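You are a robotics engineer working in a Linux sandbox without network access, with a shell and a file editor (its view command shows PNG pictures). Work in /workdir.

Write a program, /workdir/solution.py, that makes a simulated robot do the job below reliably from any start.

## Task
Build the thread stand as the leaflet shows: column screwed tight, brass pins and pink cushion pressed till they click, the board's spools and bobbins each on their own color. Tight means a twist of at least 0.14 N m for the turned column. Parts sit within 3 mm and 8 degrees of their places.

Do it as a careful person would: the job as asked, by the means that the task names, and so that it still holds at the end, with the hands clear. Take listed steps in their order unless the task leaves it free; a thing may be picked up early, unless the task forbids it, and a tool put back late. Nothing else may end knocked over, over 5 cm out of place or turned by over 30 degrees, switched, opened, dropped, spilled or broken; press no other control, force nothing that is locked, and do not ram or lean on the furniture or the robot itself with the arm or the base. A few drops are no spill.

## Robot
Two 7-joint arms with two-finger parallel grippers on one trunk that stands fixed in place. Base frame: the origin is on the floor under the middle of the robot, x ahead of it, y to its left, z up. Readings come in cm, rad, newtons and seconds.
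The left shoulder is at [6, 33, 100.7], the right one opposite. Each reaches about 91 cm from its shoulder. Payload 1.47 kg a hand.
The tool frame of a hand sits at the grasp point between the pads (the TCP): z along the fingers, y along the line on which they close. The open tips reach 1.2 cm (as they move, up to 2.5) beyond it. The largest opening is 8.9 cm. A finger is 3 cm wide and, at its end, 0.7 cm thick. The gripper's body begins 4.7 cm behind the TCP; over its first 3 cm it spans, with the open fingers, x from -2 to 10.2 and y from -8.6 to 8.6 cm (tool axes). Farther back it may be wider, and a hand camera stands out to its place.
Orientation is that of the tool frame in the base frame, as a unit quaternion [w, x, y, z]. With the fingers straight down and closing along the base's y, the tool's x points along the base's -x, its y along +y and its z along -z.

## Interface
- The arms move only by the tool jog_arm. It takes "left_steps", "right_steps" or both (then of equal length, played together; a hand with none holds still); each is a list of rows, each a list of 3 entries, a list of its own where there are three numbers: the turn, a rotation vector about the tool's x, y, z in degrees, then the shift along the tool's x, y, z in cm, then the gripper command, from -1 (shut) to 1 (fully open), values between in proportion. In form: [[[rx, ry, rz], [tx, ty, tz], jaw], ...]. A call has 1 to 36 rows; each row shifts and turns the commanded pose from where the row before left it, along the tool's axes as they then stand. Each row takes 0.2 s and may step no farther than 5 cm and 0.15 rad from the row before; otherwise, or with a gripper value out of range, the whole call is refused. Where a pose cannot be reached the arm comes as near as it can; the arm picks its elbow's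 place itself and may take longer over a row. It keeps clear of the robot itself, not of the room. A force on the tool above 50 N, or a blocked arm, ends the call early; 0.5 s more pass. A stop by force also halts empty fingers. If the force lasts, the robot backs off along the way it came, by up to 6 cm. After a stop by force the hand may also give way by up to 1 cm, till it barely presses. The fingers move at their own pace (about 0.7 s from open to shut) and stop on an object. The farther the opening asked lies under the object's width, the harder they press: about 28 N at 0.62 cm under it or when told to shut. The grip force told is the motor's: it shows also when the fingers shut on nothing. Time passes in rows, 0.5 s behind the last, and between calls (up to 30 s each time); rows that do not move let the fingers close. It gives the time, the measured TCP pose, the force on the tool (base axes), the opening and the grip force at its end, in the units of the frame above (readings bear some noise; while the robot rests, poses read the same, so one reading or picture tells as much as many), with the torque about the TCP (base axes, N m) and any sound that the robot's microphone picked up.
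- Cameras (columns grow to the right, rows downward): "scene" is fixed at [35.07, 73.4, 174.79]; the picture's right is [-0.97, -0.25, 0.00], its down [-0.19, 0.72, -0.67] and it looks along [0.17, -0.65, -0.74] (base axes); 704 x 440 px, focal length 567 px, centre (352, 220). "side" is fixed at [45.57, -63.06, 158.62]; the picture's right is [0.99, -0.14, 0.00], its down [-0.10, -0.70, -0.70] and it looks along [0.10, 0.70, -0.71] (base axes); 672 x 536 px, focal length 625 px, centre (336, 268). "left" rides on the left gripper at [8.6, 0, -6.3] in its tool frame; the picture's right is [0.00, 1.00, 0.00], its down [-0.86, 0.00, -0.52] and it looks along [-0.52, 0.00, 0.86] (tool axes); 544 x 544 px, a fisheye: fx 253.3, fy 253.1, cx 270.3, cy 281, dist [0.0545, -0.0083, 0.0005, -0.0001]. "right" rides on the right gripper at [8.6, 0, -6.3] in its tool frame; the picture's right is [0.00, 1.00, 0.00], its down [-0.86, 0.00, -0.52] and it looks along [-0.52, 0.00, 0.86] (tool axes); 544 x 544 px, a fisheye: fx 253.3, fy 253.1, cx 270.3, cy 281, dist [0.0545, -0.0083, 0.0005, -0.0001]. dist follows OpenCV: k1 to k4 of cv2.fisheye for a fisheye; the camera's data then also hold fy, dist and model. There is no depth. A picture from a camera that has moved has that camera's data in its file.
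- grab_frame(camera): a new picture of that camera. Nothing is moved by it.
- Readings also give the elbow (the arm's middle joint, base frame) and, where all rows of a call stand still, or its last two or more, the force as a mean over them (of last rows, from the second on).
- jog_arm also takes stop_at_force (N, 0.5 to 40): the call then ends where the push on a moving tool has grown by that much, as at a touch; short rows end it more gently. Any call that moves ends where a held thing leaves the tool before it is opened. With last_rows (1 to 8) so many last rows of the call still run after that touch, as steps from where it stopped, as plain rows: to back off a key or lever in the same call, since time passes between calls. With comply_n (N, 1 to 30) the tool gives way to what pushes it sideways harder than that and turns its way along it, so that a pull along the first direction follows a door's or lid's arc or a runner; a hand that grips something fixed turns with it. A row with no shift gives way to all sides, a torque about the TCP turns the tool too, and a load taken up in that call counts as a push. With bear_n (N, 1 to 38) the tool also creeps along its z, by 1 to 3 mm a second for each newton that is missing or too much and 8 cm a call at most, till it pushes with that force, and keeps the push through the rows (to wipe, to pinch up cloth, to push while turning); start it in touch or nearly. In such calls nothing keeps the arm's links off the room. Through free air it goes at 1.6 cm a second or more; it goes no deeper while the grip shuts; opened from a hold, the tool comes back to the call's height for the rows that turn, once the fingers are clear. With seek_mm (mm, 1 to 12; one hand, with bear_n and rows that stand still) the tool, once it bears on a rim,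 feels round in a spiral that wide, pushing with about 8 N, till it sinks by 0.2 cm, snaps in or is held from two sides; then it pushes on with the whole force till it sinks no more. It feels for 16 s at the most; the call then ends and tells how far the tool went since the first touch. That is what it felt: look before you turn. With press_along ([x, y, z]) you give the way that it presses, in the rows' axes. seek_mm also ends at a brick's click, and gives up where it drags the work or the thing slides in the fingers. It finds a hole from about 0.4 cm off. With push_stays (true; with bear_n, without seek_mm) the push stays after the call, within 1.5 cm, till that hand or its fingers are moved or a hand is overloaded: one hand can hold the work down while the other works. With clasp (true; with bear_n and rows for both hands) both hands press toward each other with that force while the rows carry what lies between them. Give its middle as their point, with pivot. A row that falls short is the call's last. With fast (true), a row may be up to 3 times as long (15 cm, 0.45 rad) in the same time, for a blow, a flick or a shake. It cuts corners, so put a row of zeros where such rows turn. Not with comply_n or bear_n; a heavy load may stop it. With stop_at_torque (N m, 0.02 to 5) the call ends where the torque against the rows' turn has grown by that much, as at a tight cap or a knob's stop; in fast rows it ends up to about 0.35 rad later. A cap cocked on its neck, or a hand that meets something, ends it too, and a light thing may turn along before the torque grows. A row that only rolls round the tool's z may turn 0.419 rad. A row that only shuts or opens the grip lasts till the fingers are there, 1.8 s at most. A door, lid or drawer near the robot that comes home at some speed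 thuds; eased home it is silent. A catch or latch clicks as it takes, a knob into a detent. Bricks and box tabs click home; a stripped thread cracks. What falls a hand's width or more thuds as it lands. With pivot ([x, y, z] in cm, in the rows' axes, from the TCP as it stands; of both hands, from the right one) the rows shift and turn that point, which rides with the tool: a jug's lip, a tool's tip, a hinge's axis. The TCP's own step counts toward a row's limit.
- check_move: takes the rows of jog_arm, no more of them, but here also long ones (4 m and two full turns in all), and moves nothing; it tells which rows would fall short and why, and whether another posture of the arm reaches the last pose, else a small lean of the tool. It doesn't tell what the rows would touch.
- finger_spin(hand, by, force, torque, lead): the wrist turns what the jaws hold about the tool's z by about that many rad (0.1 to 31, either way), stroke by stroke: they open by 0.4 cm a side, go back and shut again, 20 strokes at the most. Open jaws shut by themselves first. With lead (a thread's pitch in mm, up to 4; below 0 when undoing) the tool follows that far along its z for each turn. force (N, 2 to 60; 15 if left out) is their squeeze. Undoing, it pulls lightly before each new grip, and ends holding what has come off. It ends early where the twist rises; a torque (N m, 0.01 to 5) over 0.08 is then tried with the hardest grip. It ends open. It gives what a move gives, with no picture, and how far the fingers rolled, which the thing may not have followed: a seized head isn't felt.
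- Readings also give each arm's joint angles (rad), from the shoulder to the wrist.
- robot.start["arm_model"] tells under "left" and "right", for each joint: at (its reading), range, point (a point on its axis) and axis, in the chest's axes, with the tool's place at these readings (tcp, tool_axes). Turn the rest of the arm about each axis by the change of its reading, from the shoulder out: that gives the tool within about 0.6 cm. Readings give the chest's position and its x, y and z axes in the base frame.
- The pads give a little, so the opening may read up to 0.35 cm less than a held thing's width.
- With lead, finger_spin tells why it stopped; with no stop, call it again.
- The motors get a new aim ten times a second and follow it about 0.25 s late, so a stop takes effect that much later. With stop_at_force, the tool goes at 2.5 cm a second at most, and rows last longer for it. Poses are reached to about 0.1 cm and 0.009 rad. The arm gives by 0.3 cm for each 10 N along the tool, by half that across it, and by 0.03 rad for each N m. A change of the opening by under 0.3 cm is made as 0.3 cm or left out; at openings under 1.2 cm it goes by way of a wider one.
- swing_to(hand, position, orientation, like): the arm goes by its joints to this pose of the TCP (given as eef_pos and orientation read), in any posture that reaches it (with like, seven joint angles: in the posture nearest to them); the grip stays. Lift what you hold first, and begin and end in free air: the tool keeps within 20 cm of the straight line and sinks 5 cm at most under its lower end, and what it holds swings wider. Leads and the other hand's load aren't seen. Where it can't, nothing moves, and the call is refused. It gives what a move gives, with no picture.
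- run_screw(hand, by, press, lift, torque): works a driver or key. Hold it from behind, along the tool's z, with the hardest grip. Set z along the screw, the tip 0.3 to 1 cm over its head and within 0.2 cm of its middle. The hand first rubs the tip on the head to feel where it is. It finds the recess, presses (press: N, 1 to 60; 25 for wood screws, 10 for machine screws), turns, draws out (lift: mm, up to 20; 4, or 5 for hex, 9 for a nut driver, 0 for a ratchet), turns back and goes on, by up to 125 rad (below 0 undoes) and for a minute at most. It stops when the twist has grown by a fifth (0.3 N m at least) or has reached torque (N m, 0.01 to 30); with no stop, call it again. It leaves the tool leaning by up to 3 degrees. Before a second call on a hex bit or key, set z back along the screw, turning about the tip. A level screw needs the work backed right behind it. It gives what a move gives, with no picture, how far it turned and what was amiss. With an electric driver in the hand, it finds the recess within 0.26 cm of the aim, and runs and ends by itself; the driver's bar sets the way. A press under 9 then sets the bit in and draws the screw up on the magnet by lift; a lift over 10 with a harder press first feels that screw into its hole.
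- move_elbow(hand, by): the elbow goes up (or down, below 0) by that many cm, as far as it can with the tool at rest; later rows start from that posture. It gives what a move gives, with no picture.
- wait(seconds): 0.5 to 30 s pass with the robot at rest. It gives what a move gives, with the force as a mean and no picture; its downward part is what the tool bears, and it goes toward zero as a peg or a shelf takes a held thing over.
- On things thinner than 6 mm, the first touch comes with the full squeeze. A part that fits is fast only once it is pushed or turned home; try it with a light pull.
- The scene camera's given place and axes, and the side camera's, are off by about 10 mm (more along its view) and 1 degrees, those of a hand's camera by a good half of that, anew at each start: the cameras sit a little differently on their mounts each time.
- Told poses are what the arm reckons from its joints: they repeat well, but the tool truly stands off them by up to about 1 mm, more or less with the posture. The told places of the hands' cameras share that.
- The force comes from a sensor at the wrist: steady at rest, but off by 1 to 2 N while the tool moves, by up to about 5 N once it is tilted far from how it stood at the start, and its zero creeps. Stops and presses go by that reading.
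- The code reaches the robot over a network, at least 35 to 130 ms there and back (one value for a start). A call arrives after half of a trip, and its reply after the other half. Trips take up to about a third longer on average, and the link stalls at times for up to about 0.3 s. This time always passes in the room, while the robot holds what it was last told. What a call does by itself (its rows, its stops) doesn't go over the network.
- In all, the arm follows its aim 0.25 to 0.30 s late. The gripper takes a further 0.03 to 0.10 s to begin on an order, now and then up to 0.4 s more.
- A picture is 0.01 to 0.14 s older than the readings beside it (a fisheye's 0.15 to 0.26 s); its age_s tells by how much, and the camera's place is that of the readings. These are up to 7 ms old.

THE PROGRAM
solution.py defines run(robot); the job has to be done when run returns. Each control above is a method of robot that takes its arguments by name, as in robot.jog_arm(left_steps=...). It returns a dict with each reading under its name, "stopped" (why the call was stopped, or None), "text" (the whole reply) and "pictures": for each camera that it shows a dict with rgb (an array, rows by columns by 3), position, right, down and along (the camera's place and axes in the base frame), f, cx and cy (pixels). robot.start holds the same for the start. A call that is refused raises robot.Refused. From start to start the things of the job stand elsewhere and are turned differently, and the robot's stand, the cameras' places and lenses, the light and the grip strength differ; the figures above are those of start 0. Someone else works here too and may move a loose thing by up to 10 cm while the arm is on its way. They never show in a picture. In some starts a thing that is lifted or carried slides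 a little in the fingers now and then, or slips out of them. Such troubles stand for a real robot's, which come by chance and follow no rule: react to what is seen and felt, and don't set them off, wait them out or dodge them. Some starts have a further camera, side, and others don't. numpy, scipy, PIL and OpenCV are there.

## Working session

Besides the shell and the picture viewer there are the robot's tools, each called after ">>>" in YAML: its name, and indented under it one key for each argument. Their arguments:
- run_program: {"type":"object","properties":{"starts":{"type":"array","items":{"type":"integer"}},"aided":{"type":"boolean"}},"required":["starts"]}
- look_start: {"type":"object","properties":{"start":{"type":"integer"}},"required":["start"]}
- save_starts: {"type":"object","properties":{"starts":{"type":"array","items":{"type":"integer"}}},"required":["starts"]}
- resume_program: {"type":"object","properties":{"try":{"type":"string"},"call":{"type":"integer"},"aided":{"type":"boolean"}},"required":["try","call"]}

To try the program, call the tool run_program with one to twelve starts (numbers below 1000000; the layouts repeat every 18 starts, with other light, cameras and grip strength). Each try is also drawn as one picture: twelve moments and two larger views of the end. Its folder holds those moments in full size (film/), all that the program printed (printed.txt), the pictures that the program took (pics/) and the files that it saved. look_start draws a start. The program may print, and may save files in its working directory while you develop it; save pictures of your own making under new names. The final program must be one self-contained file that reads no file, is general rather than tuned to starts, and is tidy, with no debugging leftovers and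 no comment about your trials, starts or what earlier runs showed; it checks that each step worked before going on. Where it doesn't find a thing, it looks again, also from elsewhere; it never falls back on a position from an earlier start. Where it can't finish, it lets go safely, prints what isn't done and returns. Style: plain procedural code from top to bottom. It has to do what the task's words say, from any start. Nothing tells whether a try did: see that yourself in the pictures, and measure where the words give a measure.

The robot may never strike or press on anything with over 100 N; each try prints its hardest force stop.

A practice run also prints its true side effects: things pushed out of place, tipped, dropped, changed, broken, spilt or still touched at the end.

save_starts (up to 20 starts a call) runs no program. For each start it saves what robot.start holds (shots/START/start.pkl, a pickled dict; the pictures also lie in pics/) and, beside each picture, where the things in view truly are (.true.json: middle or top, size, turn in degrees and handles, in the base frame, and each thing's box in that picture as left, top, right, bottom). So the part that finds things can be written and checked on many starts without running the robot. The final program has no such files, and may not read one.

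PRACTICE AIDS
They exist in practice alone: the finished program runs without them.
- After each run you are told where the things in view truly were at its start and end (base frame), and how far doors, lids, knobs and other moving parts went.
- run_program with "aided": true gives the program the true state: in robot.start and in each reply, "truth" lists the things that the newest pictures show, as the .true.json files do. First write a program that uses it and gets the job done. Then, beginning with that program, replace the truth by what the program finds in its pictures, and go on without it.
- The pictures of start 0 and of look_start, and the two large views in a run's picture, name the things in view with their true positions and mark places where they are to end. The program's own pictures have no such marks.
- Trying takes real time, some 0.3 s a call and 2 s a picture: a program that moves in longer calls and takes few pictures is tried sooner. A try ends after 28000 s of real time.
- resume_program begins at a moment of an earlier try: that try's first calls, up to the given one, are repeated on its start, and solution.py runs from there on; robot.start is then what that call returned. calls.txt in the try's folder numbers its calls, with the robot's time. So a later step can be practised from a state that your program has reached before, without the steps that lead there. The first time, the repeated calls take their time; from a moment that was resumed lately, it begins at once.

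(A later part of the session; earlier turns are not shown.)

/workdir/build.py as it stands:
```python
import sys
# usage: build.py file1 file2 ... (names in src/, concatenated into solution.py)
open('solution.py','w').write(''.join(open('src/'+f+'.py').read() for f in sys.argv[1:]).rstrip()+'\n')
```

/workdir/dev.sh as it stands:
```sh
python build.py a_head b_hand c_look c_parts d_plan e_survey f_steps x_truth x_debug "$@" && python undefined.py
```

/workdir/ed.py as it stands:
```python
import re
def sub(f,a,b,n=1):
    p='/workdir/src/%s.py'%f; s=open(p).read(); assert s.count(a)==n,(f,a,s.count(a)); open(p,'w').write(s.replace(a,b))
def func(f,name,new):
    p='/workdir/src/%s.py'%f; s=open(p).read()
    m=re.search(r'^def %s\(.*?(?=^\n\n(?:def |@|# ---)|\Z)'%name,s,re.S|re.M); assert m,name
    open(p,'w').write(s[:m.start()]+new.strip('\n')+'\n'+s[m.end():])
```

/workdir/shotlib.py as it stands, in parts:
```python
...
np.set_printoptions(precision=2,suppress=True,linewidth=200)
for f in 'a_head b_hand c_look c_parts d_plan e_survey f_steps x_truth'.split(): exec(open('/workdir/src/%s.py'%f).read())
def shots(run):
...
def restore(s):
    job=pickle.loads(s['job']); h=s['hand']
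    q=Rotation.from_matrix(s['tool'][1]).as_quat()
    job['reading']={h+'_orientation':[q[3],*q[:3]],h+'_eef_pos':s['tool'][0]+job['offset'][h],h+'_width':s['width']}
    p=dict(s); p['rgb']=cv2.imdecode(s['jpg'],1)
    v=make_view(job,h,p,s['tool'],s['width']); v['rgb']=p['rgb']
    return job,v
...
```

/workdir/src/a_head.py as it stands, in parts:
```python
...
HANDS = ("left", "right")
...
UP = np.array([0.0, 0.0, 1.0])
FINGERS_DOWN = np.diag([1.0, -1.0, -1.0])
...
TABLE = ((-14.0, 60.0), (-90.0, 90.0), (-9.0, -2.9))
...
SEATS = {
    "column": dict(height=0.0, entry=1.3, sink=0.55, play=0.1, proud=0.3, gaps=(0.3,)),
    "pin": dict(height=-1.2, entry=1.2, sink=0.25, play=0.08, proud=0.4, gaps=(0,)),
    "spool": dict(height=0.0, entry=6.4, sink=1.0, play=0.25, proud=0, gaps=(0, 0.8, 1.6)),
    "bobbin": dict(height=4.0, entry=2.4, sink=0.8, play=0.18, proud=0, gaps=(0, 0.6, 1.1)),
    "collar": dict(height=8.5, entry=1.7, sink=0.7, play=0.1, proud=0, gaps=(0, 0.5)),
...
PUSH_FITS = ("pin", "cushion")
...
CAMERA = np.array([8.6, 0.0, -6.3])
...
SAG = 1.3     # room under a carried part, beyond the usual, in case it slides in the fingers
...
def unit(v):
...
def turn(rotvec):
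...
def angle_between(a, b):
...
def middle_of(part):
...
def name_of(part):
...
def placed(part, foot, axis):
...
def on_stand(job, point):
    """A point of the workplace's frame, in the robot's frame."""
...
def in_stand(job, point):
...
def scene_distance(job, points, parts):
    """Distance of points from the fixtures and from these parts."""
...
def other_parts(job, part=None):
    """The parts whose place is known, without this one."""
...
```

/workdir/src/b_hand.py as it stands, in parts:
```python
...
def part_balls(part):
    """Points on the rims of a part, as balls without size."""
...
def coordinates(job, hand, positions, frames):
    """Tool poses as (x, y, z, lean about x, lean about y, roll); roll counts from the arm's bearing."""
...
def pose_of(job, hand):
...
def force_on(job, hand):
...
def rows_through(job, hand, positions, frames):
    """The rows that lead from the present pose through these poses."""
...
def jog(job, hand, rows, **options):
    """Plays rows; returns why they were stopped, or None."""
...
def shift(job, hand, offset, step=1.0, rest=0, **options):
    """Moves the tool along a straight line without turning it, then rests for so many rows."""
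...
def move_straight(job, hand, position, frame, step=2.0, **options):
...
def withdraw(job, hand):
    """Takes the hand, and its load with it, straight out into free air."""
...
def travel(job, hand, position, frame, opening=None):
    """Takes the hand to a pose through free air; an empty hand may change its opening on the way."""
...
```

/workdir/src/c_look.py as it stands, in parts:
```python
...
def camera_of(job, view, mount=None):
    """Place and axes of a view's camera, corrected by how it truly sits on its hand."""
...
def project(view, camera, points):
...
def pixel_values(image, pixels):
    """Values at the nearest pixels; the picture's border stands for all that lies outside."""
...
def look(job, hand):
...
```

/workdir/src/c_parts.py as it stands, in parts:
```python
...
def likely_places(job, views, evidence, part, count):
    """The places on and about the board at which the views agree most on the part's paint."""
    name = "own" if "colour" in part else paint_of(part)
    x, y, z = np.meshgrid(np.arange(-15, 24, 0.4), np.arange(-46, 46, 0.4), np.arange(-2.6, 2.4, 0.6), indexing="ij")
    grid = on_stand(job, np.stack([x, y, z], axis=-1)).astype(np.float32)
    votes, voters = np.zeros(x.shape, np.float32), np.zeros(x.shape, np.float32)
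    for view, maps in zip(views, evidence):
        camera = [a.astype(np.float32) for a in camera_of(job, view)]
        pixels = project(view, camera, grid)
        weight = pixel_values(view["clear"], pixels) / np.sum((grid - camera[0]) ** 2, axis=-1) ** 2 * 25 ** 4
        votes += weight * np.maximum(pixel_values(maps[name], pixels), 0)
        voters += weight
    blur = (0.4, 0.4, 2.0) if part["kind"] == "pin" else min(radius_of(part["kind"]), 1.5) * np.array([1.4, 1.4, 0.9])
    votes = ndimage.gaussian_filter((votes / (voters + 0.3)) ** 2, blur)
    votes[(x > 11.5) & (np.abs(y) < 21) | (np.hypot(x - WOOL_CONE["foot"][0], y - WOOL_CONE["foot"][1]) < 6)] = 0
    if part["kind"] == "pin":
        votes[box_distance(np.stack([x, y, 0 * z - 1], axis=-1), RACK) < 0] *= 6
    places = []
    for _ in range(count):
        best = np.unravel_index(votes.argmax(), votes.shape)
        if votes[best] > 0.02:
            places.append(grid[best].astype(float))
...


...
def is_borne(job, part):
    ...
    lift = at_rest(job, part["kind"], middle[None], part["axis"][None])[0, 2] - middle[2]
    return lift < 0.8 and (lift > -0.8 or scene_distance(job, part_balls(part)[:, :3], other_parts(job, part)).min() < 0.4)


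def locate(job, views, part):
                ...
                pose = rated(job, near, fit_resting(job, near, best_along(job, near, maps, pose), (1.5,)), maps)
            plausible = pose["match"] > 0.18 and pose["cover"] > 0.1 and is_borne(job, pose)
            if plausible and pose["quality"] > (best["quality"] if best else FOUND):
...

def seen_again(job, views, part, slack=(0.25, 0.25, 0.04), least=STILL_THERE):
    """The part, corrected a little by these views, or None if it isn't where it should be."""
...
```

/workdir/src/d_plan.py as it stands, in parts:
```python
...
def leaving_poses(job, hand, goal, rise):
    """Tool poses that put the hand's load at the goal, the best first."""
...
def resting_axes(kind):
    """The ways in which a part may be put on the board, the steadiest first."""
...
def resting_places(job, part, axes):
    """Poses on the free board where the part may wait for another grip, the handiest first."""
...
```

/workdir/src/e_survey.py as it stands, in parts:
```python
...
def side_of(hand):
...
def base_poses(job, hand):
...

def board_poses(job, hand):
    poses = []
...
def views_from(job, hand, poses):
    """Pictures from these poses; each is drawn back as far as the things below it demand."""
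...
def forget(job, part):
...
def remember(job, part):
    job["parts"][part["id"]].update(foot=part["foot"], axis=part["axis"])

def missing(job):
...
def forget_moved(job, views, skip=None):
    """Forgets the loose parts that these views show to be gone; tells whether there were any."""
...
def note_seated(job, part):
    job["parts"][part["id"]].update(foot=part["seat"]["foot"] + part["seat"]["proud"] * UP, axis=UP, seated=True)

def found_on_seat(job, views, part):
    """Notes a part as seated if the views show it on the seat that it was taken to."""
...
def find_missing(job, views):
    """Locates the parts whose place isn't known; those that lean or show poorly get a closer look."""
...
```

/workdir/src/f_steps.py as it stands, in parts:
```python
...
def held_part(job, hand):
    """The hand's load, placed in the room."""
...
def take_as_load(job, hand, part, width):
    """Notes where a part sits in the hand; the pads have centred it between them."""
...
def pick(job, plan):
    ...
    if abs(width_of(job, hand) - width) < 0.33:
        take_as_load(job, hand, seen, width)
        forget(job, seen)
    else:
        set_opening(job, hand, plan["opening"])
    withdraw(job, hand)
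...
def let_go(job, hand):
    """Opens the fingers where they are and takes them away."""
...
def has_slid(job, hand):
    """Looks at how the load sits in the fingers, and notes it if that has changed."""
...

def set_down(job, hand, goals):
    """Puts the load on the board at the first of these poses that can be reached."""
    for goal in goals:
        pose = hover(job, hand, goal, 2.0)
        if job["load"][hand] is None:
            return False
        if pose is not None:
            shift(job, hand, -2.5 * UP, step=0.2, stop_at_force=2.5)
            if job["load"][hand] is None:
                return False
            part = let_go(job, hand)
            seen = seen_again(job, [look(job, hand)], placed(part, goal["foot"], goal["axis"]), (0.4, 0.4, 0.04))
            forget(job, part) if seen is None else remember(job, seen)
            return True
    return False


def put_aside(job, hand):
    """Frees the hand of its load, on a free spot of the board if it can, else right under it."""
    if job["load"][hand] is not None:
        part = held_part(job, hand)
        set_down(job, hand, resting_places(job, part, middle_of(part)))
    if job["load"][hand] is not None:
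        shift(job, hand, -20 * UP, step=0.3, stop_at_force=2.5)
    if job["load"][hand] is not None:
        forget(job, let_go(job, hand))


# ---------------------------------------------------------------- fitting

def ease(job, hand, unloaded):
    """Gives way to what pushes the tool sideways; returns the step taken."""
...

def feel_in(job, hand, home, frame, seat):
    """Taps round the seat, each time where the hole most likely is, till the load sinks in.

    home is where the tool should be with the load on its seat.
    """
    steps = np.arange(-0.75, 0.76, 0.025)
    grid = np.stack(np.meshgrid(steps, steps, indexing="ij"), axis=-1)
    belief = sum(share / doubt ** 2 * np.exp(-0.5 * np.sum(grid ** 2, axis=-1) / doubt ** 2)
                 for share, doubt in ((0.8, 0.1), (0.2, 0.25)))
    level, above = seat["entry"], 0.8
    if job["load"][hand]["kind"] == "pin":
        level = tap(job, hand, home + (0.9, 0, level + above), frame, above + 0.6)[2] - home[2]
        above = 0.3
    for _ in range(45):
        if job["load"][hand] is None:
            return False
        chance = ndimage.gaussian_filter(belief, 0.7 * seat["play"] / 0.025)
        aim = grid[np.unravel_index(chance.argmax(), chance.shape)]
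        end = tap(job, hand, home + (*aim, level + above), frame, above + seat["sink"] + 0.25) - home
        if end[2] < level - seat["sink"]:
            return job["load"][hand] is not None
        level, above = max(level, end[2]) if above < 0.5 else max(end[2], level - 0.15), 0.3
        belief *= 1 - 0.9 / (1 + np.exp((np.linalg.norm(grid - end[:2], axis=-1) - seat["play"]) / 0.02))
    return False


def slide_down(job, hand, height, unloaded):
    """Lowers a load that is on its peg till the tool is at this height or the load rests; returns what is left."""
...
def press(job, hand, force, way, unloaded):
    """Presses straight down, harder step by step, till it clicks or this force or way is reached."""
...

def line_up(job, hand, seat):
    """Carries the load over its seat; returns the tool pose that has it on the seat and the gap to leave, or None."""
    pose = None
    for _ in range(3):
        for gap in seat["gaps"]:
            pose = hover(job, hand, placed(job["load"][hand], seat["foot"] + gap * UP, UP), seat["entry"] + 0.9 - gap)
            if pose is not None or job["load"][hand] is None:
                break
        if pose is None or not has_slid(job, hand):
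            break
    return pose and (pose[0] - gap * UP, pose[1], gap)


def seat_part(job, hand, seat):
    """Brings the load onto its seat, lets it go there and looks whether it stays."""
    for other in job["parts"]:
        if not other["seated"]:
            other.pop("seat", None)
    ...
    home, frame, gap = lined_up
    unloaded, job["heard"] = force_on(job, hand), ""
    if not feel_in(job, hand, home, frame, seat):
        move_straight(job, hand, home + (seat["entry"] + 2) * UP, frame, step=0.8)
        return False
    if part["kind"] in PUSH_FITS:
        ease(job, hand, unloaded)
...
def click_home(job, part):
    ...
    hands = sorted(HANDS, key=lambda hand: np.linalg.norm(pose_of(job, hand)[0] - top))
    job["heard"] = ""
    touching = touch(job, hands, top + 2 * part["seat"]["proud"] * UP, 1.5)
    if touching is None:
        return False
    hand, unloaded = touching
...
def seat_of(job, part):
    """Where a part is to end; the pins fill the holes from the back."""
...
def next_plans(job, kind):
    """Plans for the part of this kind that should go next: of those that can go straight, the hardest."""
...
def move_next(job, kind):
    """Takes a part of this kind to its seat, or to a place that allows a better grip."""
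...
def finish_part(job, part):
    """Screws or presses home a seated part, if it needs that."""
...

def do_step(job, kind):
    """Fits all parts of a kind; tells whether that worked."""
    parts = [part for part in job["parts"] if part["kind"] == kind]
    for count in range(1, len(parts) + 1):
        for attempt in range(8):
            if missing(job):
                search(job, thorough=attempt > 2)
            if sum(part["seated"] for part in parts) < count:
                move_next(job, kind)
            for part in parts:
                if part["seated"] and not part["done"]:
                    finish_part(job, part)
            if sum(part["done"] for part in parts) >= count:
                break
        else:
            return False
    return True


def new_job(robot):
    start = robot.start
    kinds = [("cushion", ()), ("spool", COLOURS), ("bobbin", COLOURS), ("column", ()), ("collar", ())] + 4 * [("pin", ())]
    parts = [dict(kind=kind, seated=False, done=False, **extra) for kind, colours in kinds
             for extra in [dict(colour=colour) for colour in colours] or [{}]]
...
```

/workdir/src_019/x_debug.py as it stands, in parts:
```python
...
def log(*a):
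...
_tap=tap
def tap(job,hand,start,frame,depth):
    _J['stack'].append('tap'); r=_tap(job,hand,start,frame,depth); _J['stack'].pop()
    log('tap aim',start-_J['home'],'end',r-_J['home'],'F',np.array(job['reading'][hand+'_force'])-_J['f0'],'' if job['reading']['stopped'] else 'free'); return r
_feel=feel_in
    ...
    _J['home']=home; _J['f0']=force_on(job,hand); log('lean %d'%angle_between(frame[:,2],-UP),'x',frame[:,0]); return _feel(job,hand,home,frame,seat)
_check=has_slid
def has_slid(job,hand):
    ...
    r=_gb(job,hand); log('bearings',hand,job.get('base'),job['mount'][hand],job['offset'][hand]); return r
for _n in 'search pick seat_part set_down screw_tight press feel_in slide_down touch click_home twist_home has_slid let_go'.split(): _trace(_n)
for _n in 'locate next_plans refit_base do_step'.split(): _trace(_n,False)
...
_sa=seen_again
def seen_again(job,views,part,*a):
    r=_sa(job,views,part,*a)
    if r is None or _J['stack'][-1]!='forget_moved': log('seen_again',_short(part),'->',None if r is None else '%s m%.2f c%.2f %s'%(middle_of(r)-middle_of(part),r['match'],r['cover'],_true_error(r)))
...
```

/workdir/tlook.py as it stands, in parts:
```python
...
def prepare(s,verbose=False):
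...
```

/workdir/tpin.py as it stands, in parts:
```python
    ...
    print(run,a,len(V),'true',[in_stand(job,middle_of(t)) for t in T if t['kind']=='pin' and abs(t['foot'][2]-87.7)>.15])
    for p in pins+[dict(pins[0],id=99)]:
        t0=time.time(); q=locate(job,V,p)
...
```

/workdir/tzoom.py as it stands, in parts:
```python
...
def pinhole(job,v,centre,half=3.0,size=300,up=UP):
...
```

View /workdir/start0/pics/000_scene.png

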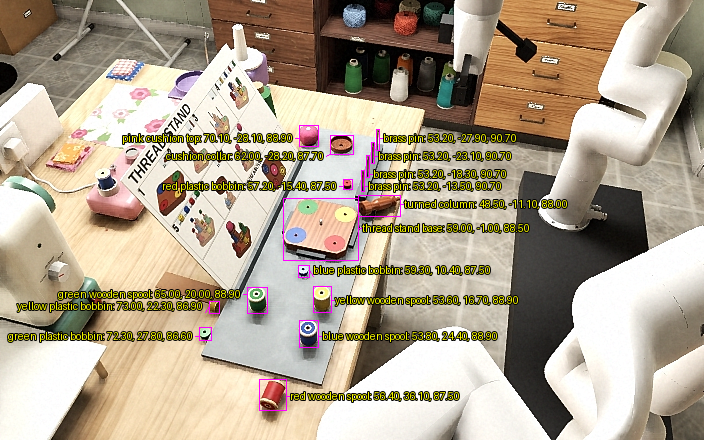

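View /workdir/start0/pics/000_side.png

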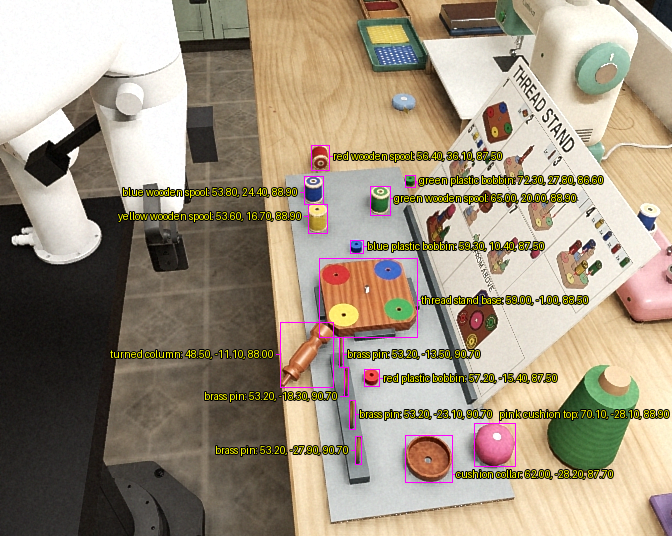

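```bash
cd /workdir && python - <<'E'
from ed import *
func('f_steps','hover','''
def hover(job, hand, goal, heights):
    """Carries the load to one of these heights over its goal; returns the tool pose that has it at the goal, or None."""
    for height in heights:
        for position, frame in leaving_poses(job, hand, goal, height)[:4]:
            arrived = travel(job, hand, position + height * UP, frame)
            if job["load"][hand] is None:
                return None
            if arrived:
                return position, frame
    return None
''')
func('f_steps','set_down','''
def set_down(job, hand, goals):
    """Puts the load on the board at the first of these poses that can be reached."""
    for goal in goals:
        pose = hover(job, hand, goal, (1.5 + SAG, 2.0))
        if pose is not None:
            shift(job, hand, (pose[0][2] - pose_of(job, hand)[0][2] - 0.7) * UP, step=0.2, stop_at_force=2.5)
        if job["load"][hand] is None:
            return
        if pose is not None:
            part = placed(let_go(job, hand), goal["foot"], goal["axis"])
            seen = seen_again(job, [look(job, hand)], part, (0.4, 0.4, 0.04))
            forget(job, part) if seen is None else remember(job, seen)
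            return
''')
func('f_steps','put_aside','''
def put_aside(job, hand):
    """Frees the hand of its load, on a free spot of the board if it can, else right under it."""
    if job["load"][hand] is not None:
        part = held_part(job, hand)
        steady, leaning = resting_axes(part["kind"]), [unit((-0.8, 0, 0.6)), UP]
        set_down(job, hand, resting_places(job, part, steady) + resting_places(job, part, leaning))
    if job["load"][hand] is not None:
        shift(job, hand, -20 * UP, step=0.3, stop_at_force=2.5)
    if job["load"][hand] is not None:
        forget(job, let_go(job, hand))
''')
func('f_steps','tap','''
def tap(job, hand, start, frame, lowest):
    """Lowers the load from a point till it touches, at most to the lowest height; returns where the tool ends."""
    position = pose_of(job, hand)[0]
    points = np.array([np.r_[position[:2], max(position[2], start[2])], start, start])
    if not jog(job, hand, rows_through(job, hand, points, [frame] * 3)):
        shift(job, hand, (lowest - start[2]) * UP, step=0.15, stop_at_force=2.5)
    return pose_of(job, hand)[0]


def feel_length(job, hand, home, frame, seat):
    """Touches the base with a pin, beside its hole, to learn how far it stands out of the fingers.

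    Returns the corrected tool position for the pin on its seat, or None.
    """
    level = home[2] + seat["entry"]
    start = np.r_[home[:2] + (0.9, 0), pose_of(job, hand)[0][2]]
    longer = tap(job, hand, start, frame, level - 1.8)[2] - level
    load = job["load"][hand]
    if load is None or longer < -1.6:
        return None
    load["foot"] = load["foot"] - longer * load["axis"]
    return home + longer * UP
''')
func('f_steps','feel_in','''
def feel_in(job, hand, home, frame, seat):
    """Taps round the seat, each time where the hole most likely is, till the load sinks in.

    home is where the tool should be with the load on its seat. The load's place is less sure along
    the pads than across them.
    """
    steps = np.arange(-1, 1.01, 0.025)
    grid = np.stack(np.meshgrid(steps, steps, indexing="ij"), axis=-1)
    across, along = grid @ frame[:2, 1], grid @ np.cross(frame[:, 1], UP)[:2]
    belief = sum(share / (a * b) * np.exp(-0.5 * ((along / a) ** 2 + (across / b) ** 2))
                 for share, a, b in ((0.65, 0.1, 0.1), (0.27, 0.35, 0.12), (0.08, 0.3, 0.25)))
    touches, start = [seat["entry"]], max(pose_of(job, hand)[0][2] - home[2], seat["entry"] + 0.3)
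    for _ in range(60):
        level = sorted(touches)[(len(touches) - 1) // 2]
        chance = ndimage.gaussian_filter(belief, 0.7 * seat["play"] / 0.025)
        aim = grid[np.unravel_index(chance.argmax(), chance.shape)]
        end = tap(job, hand, home + (*aim, start), frame, home[2] + level - seat["sink"] - 0.25) - home
        if job["load"][hand] is None or end[2] < level - seat["sink"]:
            return job["load"][hand] is not None
        touches.append(end[2])
        start = max(level, end[2]) + 0.3
        for spot, share in ((end[:2], 0.9), (aim, 0.3)):
            belief *= 1 - share / (1 + np.exp((np.linalg.norm(grid - spot, axis=-1) - seat["play"]) / 0.02))
    return False
''')
func('f_steps','line_up','''
def line_up(job, hand, seat):
    """Carries the load over its seat; returns the tool pose that has it on the seat and the gap to leave, or None."""
    for rounds_left in (2, 1, 0):
        for gap in seat["gaps"]:
            goal = placed(job["load"][hand], seat["foot"] + gap * UP, UP)
            pose = hover(job, hand, goal, seat["entry"] - gap + np.array([1.2 + SAG, 0.9]))
            if pose is not None or job["load"][hand] is None:
                break
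        if pose is None:
            return None
        home, frame = pose[0] - gap * UP, pose[1]
        if goal["kind"] == "pin":
            home = feel_length(job, hand, home, frame, seat)
        if goal["kind"] == "pin" or not rounds_left or not has_slid(job, hand):
            return None if home is None or job["load"][hand] is None else (home, frame, gap)
''')
sub('f_steps','''    unloaded, job["heard"] = force_on(job, hand), ""
    if not feel_in(job, hand, home, frame, seat):
        move_straight(job, hand, home + (seat["entry"] + 2) * UP, frame, step=0.8)
        return False
''','''    job["heard"] = ""
    if not feel_in(job, hand, home, frame, seat):
        return False
''')
E
grep -n "def seat_part" -A 36 src/f_steps.py
```

```text
237:def seat_part(job, hand, seat):
238-    """Brings the load onto its seat, lets it go there and looks whether it stays."""
239-    for other in job["parts"]:
240-        if not other["seated"]:
241-            other.pop("seat", None)
242-    part = job["parts"][job["load"][hand]["id"]]
243-    part["seat"] = seat
244-    lined_up = line_up(job, hand, seat)
245-    if lined_up is None:
246-        return False
247-    home, frame, gap = lined_up
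248-    job["heard"] = ""
249-    if not feel_in(job, hand, home, frame, seat):
250-        return False
251-    if part["kind"] in PUSH_FITS:
252-        ease(job, hand, unloaded)
253-        press(job, hand, 15 if part["kind"] == "pin" else 22, pose_of(job, hand)[0][2] - home[2] + 0.6, unloaded)
254-    else:
255-        slide_down(job, hand, home[2] + (gap if gap > seat["proud"] else gap - 0.3), unloaded)
256-    if job["load"][hand] is None:
257-        return False
258-    part["clicked"] = "snap" in job["heard"]
259-    ease(job, hand, unloaded)
260-    let_go(job, hand)
261-    if found_on_seat(job, [look(job, hand)], part):
262-        return True
263-    views = views_from(job, hand, base_poses(job, hand)[:3])
264-    if not (views and found_on_seat(job, views, part)):
265-        forget(job, part)
266-    return part["seated"]
267-
268-
269-def stroke_plans(job, column):
270-    """Ways to turn the standing column stroke by stroke: hand, first tool pose and the stroke's angle."""
271-    band = KINDS["column"]["bands"][0]
272-    feet, axes, firmness = holds_for("column", band)
273-    steep = axes[:, 2] < -0.95
```

```bash
cd /workdir && python - <<'E'
from ed import *
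func('f_steps','line_up','''
def line_up(job, hand, seat):
    """Carries the load over its seat; returns the tool pose that has it on the seat and the gap to leave, or None.

    A pin mirrors its surroundings, so its hold is not judged by eye.
    """
    for looks_left in (2, 1, 0):
        for gap in seat["gaps"]:
            goal = placed(job["load"][hand], seat["foot"] + gap * UP, UP)
            pose = hover(job, hand, goal, seat["entry"] - gap + np.array([1.2 + SAG, 0.9]))
            if pose is not None or job["load"][hand] is None:
                break
        if pose is None:
            return None
        if goal["kind"] == "pin" or not looks_left or not has_slid(job, hand):
            return None if job["load"][hand] is None else (pose[0] - gap * UP, pose[1], gap)
''')
func('f_steps','seat_part','''
def seat_part(job, hand, seat):
    """Brings the load onto its seat, lets it go there and looks whether it stays."""
    for other in job["parts"]:
        if not other["seated"]:
            other.pop("seat", None)
    part = job["parts"][job["load"][hand]["id"]]
    part["seat"] = seat
    lined_up = line_up(job, hand, seat)
    if lined_up is None:
        return
    home, frame, gap = lined_up
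    unloaded, job["heard"] = force_on(job, hand), ""
    if part["kind"] == "pin":
        home = feel_length(job, hand, home, frame, seat)
    if home is None or not feel_in(job, hand, home, frame, seat):
        return
    if part["kind"] in PUSH_FITS:
        ease(job, hand, unloaded)
        press(job, hand, 15 if part["kind"] == "pin" else 22, pose_of(job, hand)[0][2] - home[2] + 0.6, unloaded)
    else:
        slide_down(job, hand, home[2] + (gap if gap > seat["proud"] else gap - 0.3), unloaded)
    ease(job, hand, unloaded)
    if job["load"][hand] is None:
        return
    part["clicked"] = part["kind"] in PUSH_FITS and "snap" in job["heard"]
    let_go(job, hand)
    if part["clicked"]:
        note_seated(job, part)
    elif not found_on_seat(job, [look(job, hand)], part):
        views = views_from(job, hand, base_poses(job, hand)[:3])
        if not (views and found_on_seat(job, views, part)):
            forget(job, part)
''')
sub('f_steps','''    if job["load"][hand] is not None:
        part = held_part(job, hand)
        steady,''','''    if job["load"][hand] is not None:
        part = held_part(job, hand)
        withdraw(job, hand)
        steady,''')
sub('f_steps','''    for goal in goals:
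        pose = hover(job, hand, goal, (1.5 + SAG, 2.0))
''','''    for goal in goals:
        pose = job["load"][hand] and hover(job, hand, goal, (1.5 + SAG, 2.0))
''')
func('f_steps','do_step','''
def do_step(job, kind):
    """Fits all parts of a kind; tells whether that worked."""
    parts = [part for part in job["parts"] if part["kind"] == kind]
    for count in range(1, len(parts) + 1):
        for attempt in range(9):
            at_hand = sum("foot" in part for part in parts) >= count
            if not at_hand or any(not part["searches"] for part in missing(job)):
                search(job)
            if sum(part["seated"] for part in parts) < count:
                move_next(job, kind)
            for part in parts:
                if part["seated"] and not part["done"]:
                    finish_part(job, part)
            if sum(part["done"] for part in parts) >= count:
                break
            if any(part["searches"] > 3 for part in parts):
                return False
        else:
            return False
    return True
''')
sub('f_steps','for attempt in range(9)','for _ in range(9)')
sub('f_steps','seated=False, done=False, **extra','seated=False, done=False, searches=0, **extra')
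sub('e_survey','''.update(foot=part["foot"], axis=part["axis"])''','''.update(foot=part["foot"], axis=part["axis"], searches=0)''')
sub('e_survey','''axis=UP, seated=True)''','''axis=UP, seated=True, searches=0)''')
func('e_survey','board_poses','''
def station_poses(job, hand, stations):
    """Tool poses for cameras at (x, y, z, lean) over the hand's side of the workplace."""
    poses = []
    for x, y, z, lean in stations:
        frame = turn([0, -np.radians(lean), 0]) @ FINGERS_DOWN
        poses.append((on_stand(job, (x, y * side_of(hand), z)) - frame @ CAMERA, frame))
    return poses


def board_poses(job, hand):
    return station_poses(job, hand, ((2, 9, 20, 19), (2, 21, 20, 19), (2, 33, 20, 19), (-11, 33, 19, 40), (-11, 17, 19, 40)))


def other_poses(job, hand):
    return station_poses(job, hand, ((-8, 3, 19, 15), (-6, 13, 17, 10), (-6, 26, 17, 10), (-9, 44, 20, 30),
                                     (4, 44, 20, 30), (9, 28, 19, 35)))
''')
func('e_survey','search','''
def search(job):
    """Looks for the parts whose place isn't known, first on the side where they were last, in time from other places."""
    left = np.mean([in_stand(job, part["was"])[1] for part in missing(job) if "was" in part] or [0]) > 0
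    near, far = HANDS if left else HANDS[::-1]
    rounds = [[(near, board_poses)], [(near, base_poses), (far, base_poses), (far, board_poses)]]
    if any(part["searches"] for part in missing(job)):
        rounds = [rounds[0] + [(near, other_poses)] + rounds[1] + [(far, other_poses)]]
    views = []
    for stations in rounds:
        for hand, poses in stations:
            views += views_from(job, hand, poses(job, hand))
        forget_moved(job, views)
        find_missing(job, views)
        if not missing(job):
            break
    for part in missing(job):
        part["searches"] += 1
''')
sub('c_parts','np.arange(-46, 46, 0.4)','np.arange(-50, 50, 0.4)')
sub('x_debug',"'search pick seat_part","'search look_closer pick put_aside feel_length seat_part")
sub('x_debug','''def tap(job,hand,start,frame,depth):
    _J['stack'].append('tap'); r=_tap(job,hand,start,frame,depth); _J['stack'].pop()
''','''def tap(job,hand,start,frame,depth):
    _J['stack'].append('tap'); r=_tap(job,hand,start,frame,depth); _J['stack'].pop()
''')
sub('x_debug','''_check=has_slid''','''_fl=feel_length
def feel_length(job,hand,home,frame,seat):
    _J['home']=home; _J['f0']=force_on(job,hand); r=_fl(job,hand,home,frame,seat); log('longer',None if r is None else (r-home)[2]); return r
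_check=has_slid''')
sub('x_debug','''def seen_again(job,views,part,*a):
    r=_sa(job,views,part,*a)''','''def seen_again(job,views,part,*a,**k):
    r=_sa(job,views,part,*a,**k)''')
sub('x_debug',"'search look_closer pick put_aside feel_length seat_part","'search look_closer pick seat_part")
E
bash dev.sh; sed -i 's/\[dict(pins\[0\],id=99)\]/[dict(pins[0],id=99)]/' tpin.py; sed -i "s/job=pickle.loads(s\['job'\]); h=s\['hand'\]/job=pickle.loads(s['job']); h=s['hand']; [p.setdefault('searches',0) for p in job['parts']]/" shotlib.py; export OMP_NUM_THREADS=1; (python tpin.py 0123 > v/o1.txt & python tpin.py 456 > v/o2.txt; wait; cat v/o1.txt v/o2.txt)
```

```text
019_start0 757 18 true [array([2.36, 0.24, 0.23]), array([-0.45,  5.34,  0.23]), array([-0.35,  2.14,  0.23]), array([ 5.06, -0.16,  0.23])]
   [-0.    2.17  0.25] [-0.96 -0.28  0.  ] err [-0.34 -0.03 -0.02] m0.45 c0.35 2s
   None
   None
   None
   None
019_start14 622 18 true [array([ 3.01, -9.61, -1.81]), array([-0.52, -4.33,  0.19])]
   [-0.61 -4.27  0.25] [-1.    0.09  0.  ] err [ 0.09 -0.06 -0.06] m0.55 c0.19 2s
   [ 3.2  -9.53 -1.75] [-0.99 -0.1   0.  ] err [-0.19 -0.09 -0.06] m0.60 c0.15 2s
   [-17.47 -43.68  -0.6 ] [-0.68  0.58  0.44] err [20.63 33.97 -1.21] m0.24 c0.52 2s
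019_start16 473 18 true [array([-9.1 , -0.96, -0.95])]
   [-9.08 -0.87 -1.03] [0.86 0.24 0.44] err [-0.02 -0.09  0.08] m0.59 c0.82 2s
   None
019_start16 443 5 true [array([-9.1 , -0.96, -0.95])]
   [-9.12 -0.68 -1.18] [0.86 0.24 0.46] err [ 0.01 -0.28  0.23] m0.52 c0.68 2s
   None
019_start11 3 20 true [array([ -5.71, -12.55,   1.8 ]), array([ -5.66, -17.35,   1.8 ]), array([ -5.62, -22.15,   1.8 ]), array([ -5.57, -26.95,   1.8 ])]
   [ -5.54 -22.16   1.8 ] [-0.  0.  1.] err [-0.08  0.01 -0.  ] m0.50 c0.40 1s
   [ -5.64 -17.35   1.8 ] [-0.  0.  1.] err [-0.03  0.   -0.  ] m0.50 c0.27 2s
   [ -5.53 -26.94   1.8 ] [-0.  0.  1.] err [-0.04 -0.01 -0.  ] m0.45 c0.36 2s
   [ -5.71 -12.59   1.8 ] [ 0. -0.  1.] err [-0.    0.05 -0.  ] m0.47 c0.24 2s
   None
019_start0 3 20 true [array([ -5.83, -12.47,   1.83]), array([ -5.83, -17.27,   1.83]), array([ -5.83, -22.07,   1.83]), array([ -5.82, -26.87,   1.83])]
   [ -5.75 -17.32   1.8 ] [-0. -0.  1.] err [-0.08  0.05  0.03] m0.43 c0.28 1s
   [ -5.76 -12.5    1.8 ] [ 0. -0.  1.] err [-0.07  0.04  0.03] m0.45 c0.19 1s
   [ -5.72 -22.11   1.8 ] [ 0. -0.  1.] err [-0.1   0.04  0.03] m0.41 c0.20 2s
   [ -5.82 -26.87   1.8 ] [-0.  0.  1.] err [-0.    0.    0.03] m0.37 c0.24 2s
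   None
019_start14 3 20 true [array([ -5.78, -12.56,   1.79]), array([ -5.76, -17.36,   1.79]), array([ -5.73, -22.16,   1.79]), array([ -5.71, -26.96,   1.79])]
   [ -5.73 -17.35   1.8 ] [-0. -0.  1.] err [-0.02 -0.   -0.01] m0.48 c0.21 2s
   [ -5.76 -12.59   1.8 ] [ 0. -0.  1.] err [-0.02  0.03 -0.01] m0.49 c0.16 2s
   [ -5.71 -27.01   1.8 ] [-0. -0.  1.] err [ 0.    0.05 -0.01] m0.44 c0.26 2s
   [ -5.7  -22.19   1.8 ] [ 0. -0.  1.] err [-0.04  0.03 -0.01] m0.44 c0.15 2s
   [16.15 50.9  -0.32] [-0.56 -0.49  0.67] err [-22.23 -63.35   2.1 ] m0.23 c0.48 2s
```

```bash
cd /workdir && python - <<'E'
from ed import *
sub('e_survey',', searches=0)',')',2)
sub('f_steps','''        take_as_load(job, hand, seen, width)
        forget(job, seen)
''','''        take_as_load(job, hand, seen, width)
        forget(job, seen)
        job["parts"][seen["id"]]["searches"] = 0
''')
sub('e_survey','''    views = []
    for stations in rounds:''','''    for part in missing(job):
        part["searches"] += 1
    views = []
    for stations in rounds:''')
sub('e_survey','''            break
    for part in missing(job):
        part["searches"] += 1
''','''            break
''')
sub('f_steps','any(not part["searches"] for part in missing(job))','any(part["searches"] < 2 for part in missing(job))')
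sub('f_steps','part["searches"] > 3','part["searches"] > 5')
sub('c_parts','pose["cover"] > 0.1 and','pose["cover"] > 0 and')
sub('c_parts','''    return lift < 0.8 and (lift > -0.8 or scene_distance(job, part_balls(part)[:, :3], other_parts(job, part)).min() < 0.4)
''','''    leans = scene_distance(job, part_balls(part)[:, :3], other_parts(job, part)).min() < 0.4
    return in_stand(job, middle)[0] > TABLE[0][0] - 0.5 and lift < 0.8 and (lift > -0.8 or leans)
''')
E
bash dev.sh; cat tplan.py
```

```text
import json,glob,pickle,sys,time
exec(''.join(open('src/'+f+'.py').read() for f in ('a_head','b_hand','c_look','c_parts','d_plan','x_truth')))
np.set_printoptions(precision=1,suppress=True)
def seat_for(job,kind,where):
    z,e,g=SEATS[kind]; return dict(foot=on_stand(job,(*where,z)),entry=e,gaps=g)
def show(pl): return 'NONE' if not pl else '%s %s score %.2f w %.2f+%.1f slant %d lean %d gap %.1f'%('final' if pl[0]['final'] else 'RELAY',pl[0]['hand'],pl[0]['score'],pl[0]['load']['width'],pl[0]['opening']-pl[0]['load']['width'],np.degrees(np.arctan2(pl[0]['load']['axis'][0],-pl[0]['load']['axis'][2])),angle_between(pl[0]['frame'][:,2],-UP),pl[0]['goal']['foot'][2]-88.9)
if __name__=='__main__':
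  for s in map(int,sys.argv[1:]):
    job=pickle.load(open(f'v/job{s}.pkl','rb')); P=job['parts']; pins=sorted([p for p in P if p['kind']=='pin'],key=lambda p:-p['foot'][1])
    seq=[(p,(0,0)) for p in P if p['kind']=='column']+[(p,HOLES[c]) for p,c in zip(pins,('blue','green','red','yellow'))]
    for k in('spool','bobbin'): seq+=[(p,HOLES[p['colour']]) for p in P if p['kind']==k]
    seq+=[(p,(0,0)) for k in('collar','cushion') for p in P if p['kind']==k]
    for p,g in seq:
        seat=seat_for(job,p['kind'],g)
        for i in range(3):
            t=time.time(); pl=plans_for(job,p,seat)
            print(s,name_of(p).ljust(14),in_stand(job,middle_of(p)),'tilt %3d'%angle_between(p['axis'],UP),'%.0fs'%(time.time()-t),show(pl),'<<<<' if not pl or pl[0]['score']<3.3 or not pl[0]['final'] or i else '')
            if not pl or pl[0]['final']: break
            p.update(foot=pl[0]['goal']['foot'],axis=pl[0]['goal']['axis'])
        p.update(foot=seat['foot'],axis=UP)
```

```bash
cd /workdir && cat > tplan.py <<'E'
# simulates the planner over perceived layouts: tplan.py N..
exec(open('shotlib.py').read())
np.set_printoptions(precision=1,suppress=True)
def show(job,pl):
    if not pl: return 'NONE'
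    v=pl[0]
    return '%s %s %.2f w%.2f+%.1f slant %d lean %d roll %d gap %.1f'%('final' if v['seat'] else 'RELAY',v['hand'],v['score'],v['load']['width'],v['opening']-v['load']['width'],np.degrees(np.arctan2(v['load']['axis'][0],-v['load']['axis'][2])),angle_between(v['frame'][:,2],-UP),np.degrees(coordinates(job,v['hand'],v['position'],v['frame'])[5]),v['goal']['foot'][2]-(v['seat']['foot'][2] if v['seat'] else 0))
def load(s):
    job=pickle.load(open(f'v/job{s}.pkl','rb'))
    job['base']=np.r_[job['stand']['origin'],np.arctan2(job['stand']['axes'][1,0],job['stand']['axes'][0,0])]
    for p in job['parts']: p.update(seated=False,done=False,searches=0)
    return job
def simulate(job,s,kinds=SEATS,everything=False):
    for kind in kinds:
        relays=0
        while any(p['kind']==kind and not p['done'] for p in job['parts']):
            t=time.time(); pl=next_plans(job,kind)
            if not pl or relays>3:
                for p in job['parts']:
                    if p['kind']==kind and not p['done']: print(s,name_of(p),in_stand(job,middle_of(p)),p['axis'],'NONE <<<<<<<<'); p.update(done=True,seated=True,foot=seat_of(job,p)['foot'],axis=UP)
                break
            p=job['parts'][pl[0]['part']['id']]
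            if everything or pl[0]['score']<3.3 or not pl[0]['seat'] or relays: print(s,name_of(p).ljust(14),in_stand(job,middle_of(p)),p['axis'],'%.0fs'%(time.time()-t),show(job,pl),flush=True)
            if pl[0]['seat']: p.update(foot=pl[0]['seat']['foot'],axis=UP,done=True,seated=True); relays=0
            else: p.update(foot=pl[0]['goal']['foot'],axis=pl[0]['goal']['axis']); relays+=1
if __name__=='__main__':
  for s in map(int,sys.argv[1:]): simulate(load(s),s)
E
export OMP_NUM_THREADS=1 OPENBLAS_NUM_THREADS=1; time (python tplan.py 0 1 2 3 4 5 6 7 8 > v/o1.txt 2>&1 & python tplan.py 9 10 12 13 14 15 16 17 > v/o2.txt 2>&1; wait); cat v/o1.txt v/o2.txt
```

```text
0 column         [-10.6 -10.   -0.9] [-0.7 -0.7 -0.2] 0s final left 3.24 w2.55+1.3 slant 59 lean 42 roll -84 gap 0.3
0 yellow bobbin [13.9 23.3 -1.9] [-1.  0.  0.] NONE <<<<<<<<
1 column         [  3.2 -16.2  -0.6] [-0.9  0.4 -0. ] 0s RELAY right 3.12 w2.55+1.3 slant -90 lean 1 roll -31 gap 88.4
1 column         [  3.  -16.5  -0.5] [-0.7  0.7  0. ] 0s final right 3.62 w2.55+1.3 slant -59 lean 30 roll -55 gap 0.3
1 green spool    [14.7 30.8 -1.3] [ 1. -0.  0.] 0s RELAY left 3.69 w3.15+1.3 slant -45 lean 45 roll 3 gap 86.9
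1 green spool    [ 6. 30.  0.] [0. 0. 1.] 0s final right 5.44 w3.15+1.3 slant 45 lean 45 roll 3 gap 0.0
2 column         [ -2.2 -32.2  -0.6] [-1.   0.2 -0. ] 0s RELAY right 3.13 w2.55+1.3 slant -90 lean 1 roll -14 gap 88.4
2 column         [  3.  -27.   -0.5] [-0.7 -0.7  0. ] 0s final right 3.63 w2.55+1.3 slant -59 lean 30 roll 36 gap 0.3
3 column         [ 3.4 17.3 -0.6] [-1.  0. -0.] 0s final left 2.95 w2.55+0.8 slant -59 lean 31 roll 13 gap 0.3
3 green spool    [-0.8 36.6 -1.3] [-0.1  1.   0. ] 1s RELAY left 3.92 w3.15+1.3 slant 59 lean 30 roll -85 gap 86.9
3 green spool    [-1.5 30.   0. ] [0. 0. 1.] 0s final right 5.49 w3.15+1.3 slant 45 lean 45 roll -2 gap 0.0
4 column         [ -2.7 -20.7  -0.6] [-0.2 -1.  -0. ] 0s RELAY right 3.11 w2.92+1.3 slant -90 lean 15 roll 64 gap 88.4
4 column         [  3.  -21.   -0.5] [-0.7  0.7  0. ] 0s final right 3.61 w2.55+1.3 slant -59 lean 30 roll -56 gap 0.3
4 yellow bobbin  [-10.9  -5.5  -2.3] [0.2 0.  1. ] 0s final left 3.15 w2.00+1.3 slant 0 lean 10 roll -138 gap 0.6
5 column         [ -1.3 -28.5  -0.6] [-0.6 -0.8 -0. ] 0s final right 2.84 w2.55+1.3 slant -29 lean 61 roll 46 gap 0.3
5 yellow bobbin  [-11.6  18.3  -1.9] [-1.   0.1  0. ] 0s final left 2.68 w2.00+1.3 slant -29 lean 59 roll 10 gap 0.6
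6 column         [ -1.9 -20.5  -0.6] [-0.2 -1.  -0. ] 0s RELAY right 2.87 w2.92+1.3 slant -90 lean 15 roll 66 gap 88.3
6 column         [  1.5 -16.5  -0.6] [-0.  1.  0.] 0s final right 3.37 w2.55+1.3 slant 59 lean 30 roll 77 gap 0.3
10 column [ 7.9 11.9 -0.7] [ 0.1 -1.  -0. ] NONE <<<<<<<<
10 green spool    [ 7.5 35.5 -1.3] [-0.2  1.   0. ] 0s final left 3.18 w3.15+1.3 slant 59 lean 29 roll 88 gap 0.0
10 blue bobbin    [-11.2  29.4  -1.9] [-1.  -0.1  0. ] 0s final left 2.61 w2.00+1.3 slant -29 lean 59 roll 1 gap 0.6
12 column         [ -2.5 -28.3  -0.6] [-0.1 -1.  -0. ] 0s final right 2.71 w0.74+1.3 slant 59 lean 31 roll -93 gap 0.3
13 column         [ -2.2 -14.5  -0.6] [-0.2 -1.  -0. ] 0s RELAY right 2.73 w2.92+1.3 slant -90 lean 1 roll 53 gap 88.3
13 column         [  1.5 -16.5  -0.6] [-0.  1.  0.] 0s final left 3.23 w2.55+1.3 slant -59 lean 30 roll -54 gap 0.3
13 green spool    [15.9 24.9 -1.3] [ 1.  -0.3  0. ] 0s final left 3.06 w3.15+1.3 slant -45 lean 45 roll -13 gap 0.8
14 column         [  0.8 -10.5  -0.6] [ 1.  -0.1 -0. ] 0s RELAY right 3.02 w2.55+1.3 slant 90 lean 15 roll -28 gap 88.4
14 column         [  3.  -21.   -0.5] [-0.7  0.7  0. ] 0s final right 3.52 w2.55+1.3 slant -59 lean 30 roll -59 gap 0.3
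15 column         [  9.5 -36.   -1.5] [ 1.  0. -0.] 0s RELAY right 3.12 w2.55+1.3 slant 90 lean 1 roll -4 gap 88.3
15 column         [  1.5 -25.5  -0.6] [-0.  1.  0.] 0s final right 3.62 w2.55+1.3 slant 59 lean 30 roll 70 gap 0.3
16 column         [ -2.6 -14.1  -0.6] [-0.2  1.  -0. ] 0s RELAY right -0.50 w2.92+1.3 slant -105 lean 20 roll -90 gap 88.3
16 column         [ -1.5 -15.   -0.6] [-0. -1.  0.] 0s RELAY right 3.00 w2.55+1.3 slant -90 lean 15 roll 78 gap 88.4
16 column         [  3.  -15.   -0.5] [-1.  0.  0.] 0s final right 3.50 w2.55+1.3 slant -59 lean 30 roll -11 gap 0.3
16 yellow bobbin  [ 8.6 28.4 -1.6] [-0. -0.  1.] 0s RELAY left 3.60 w2.00+1.3 slant 0 lean 2 roll 39 gap 86.9
16 yellow bobbin  [ 6.  28.5 -1.4] [0. 0. 1.] 0s final left 4.12 w2.00+1.3 slant 14 lean 14 roll -5 gap 0.6
16 green bobbin   [ 9.7 24.1 -1.6] [-0. -0.  1.] 0s RELAY left 3.12 w2.00+1.3 slant 0 lean 0 roll 12 gap 86.9
16 green bobbin   [ 6.  24.  -1.4] [0. 0. 1.] 0s final left 3.68 w2.00+1.3 slant 29 lean 29 roll -1 gap 0.6
17 red bobbin     [-11.6 -13.3  -1.9] [-1.   0.1  0. ] 0s final left 2.65 w2.00+1.3 slant -29 lean 59 roll 43 gap 0.6
real	1m57.225s
user	3m35.088s
sys	0m0.342s
```

```bash
cd /workdir && cat > t.py <<'E'
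exec(open('tzoom.py').read())
ims=[]
for s,c in ((0,(13.9,23.3,-1.9)),(10,(7.9,11.9,-.7))):
    job,V,T=prepare(s); c=on_stand(job,c)
    for t in T['parts']: 
        if np.linalg.norm(middle_of(t)-c)<12: print(s,name_of(t),in_stand(job,middle_of(t)),t['axis'])
    vs=[v for v in V if pixel_values(v['clear'],project(v,camera_of(job,v),c))]
    vs=sorted(vs,key=lambda v:np.linalg.norm(camera_of(job,v)[0]-c))
    for v in vs[:6:2]: ims.append(pinhole(job,v,c,9,400)[0])
cv2.imwrite('v/a.png',np.vstack([np.hstack(ims[:3]),np.hstack(ims[3:])]))
E
OMP_NUM_THREADS=1 python t.py
```

```text
0 green spool [ 6.05 21.03  0.  ] [-0.  0.  1.]
0 green bobbin [13.37 28.81 -2.3 ] [-0. -0.  1.]
0 yellow bobbin [14.06 23.31 -2.  ] [-1. -0.  0.]
10 green bobbin [ 6.9  18.36 -1.4 ] [ 0. -0.  1.]
10 yellow spool [ 1.5  16.27  0.  ] [-0. -0.  1.]
10 column [ 7.9  11.86 -0.6 ] [ 0.09 -1.   -0.02]
```

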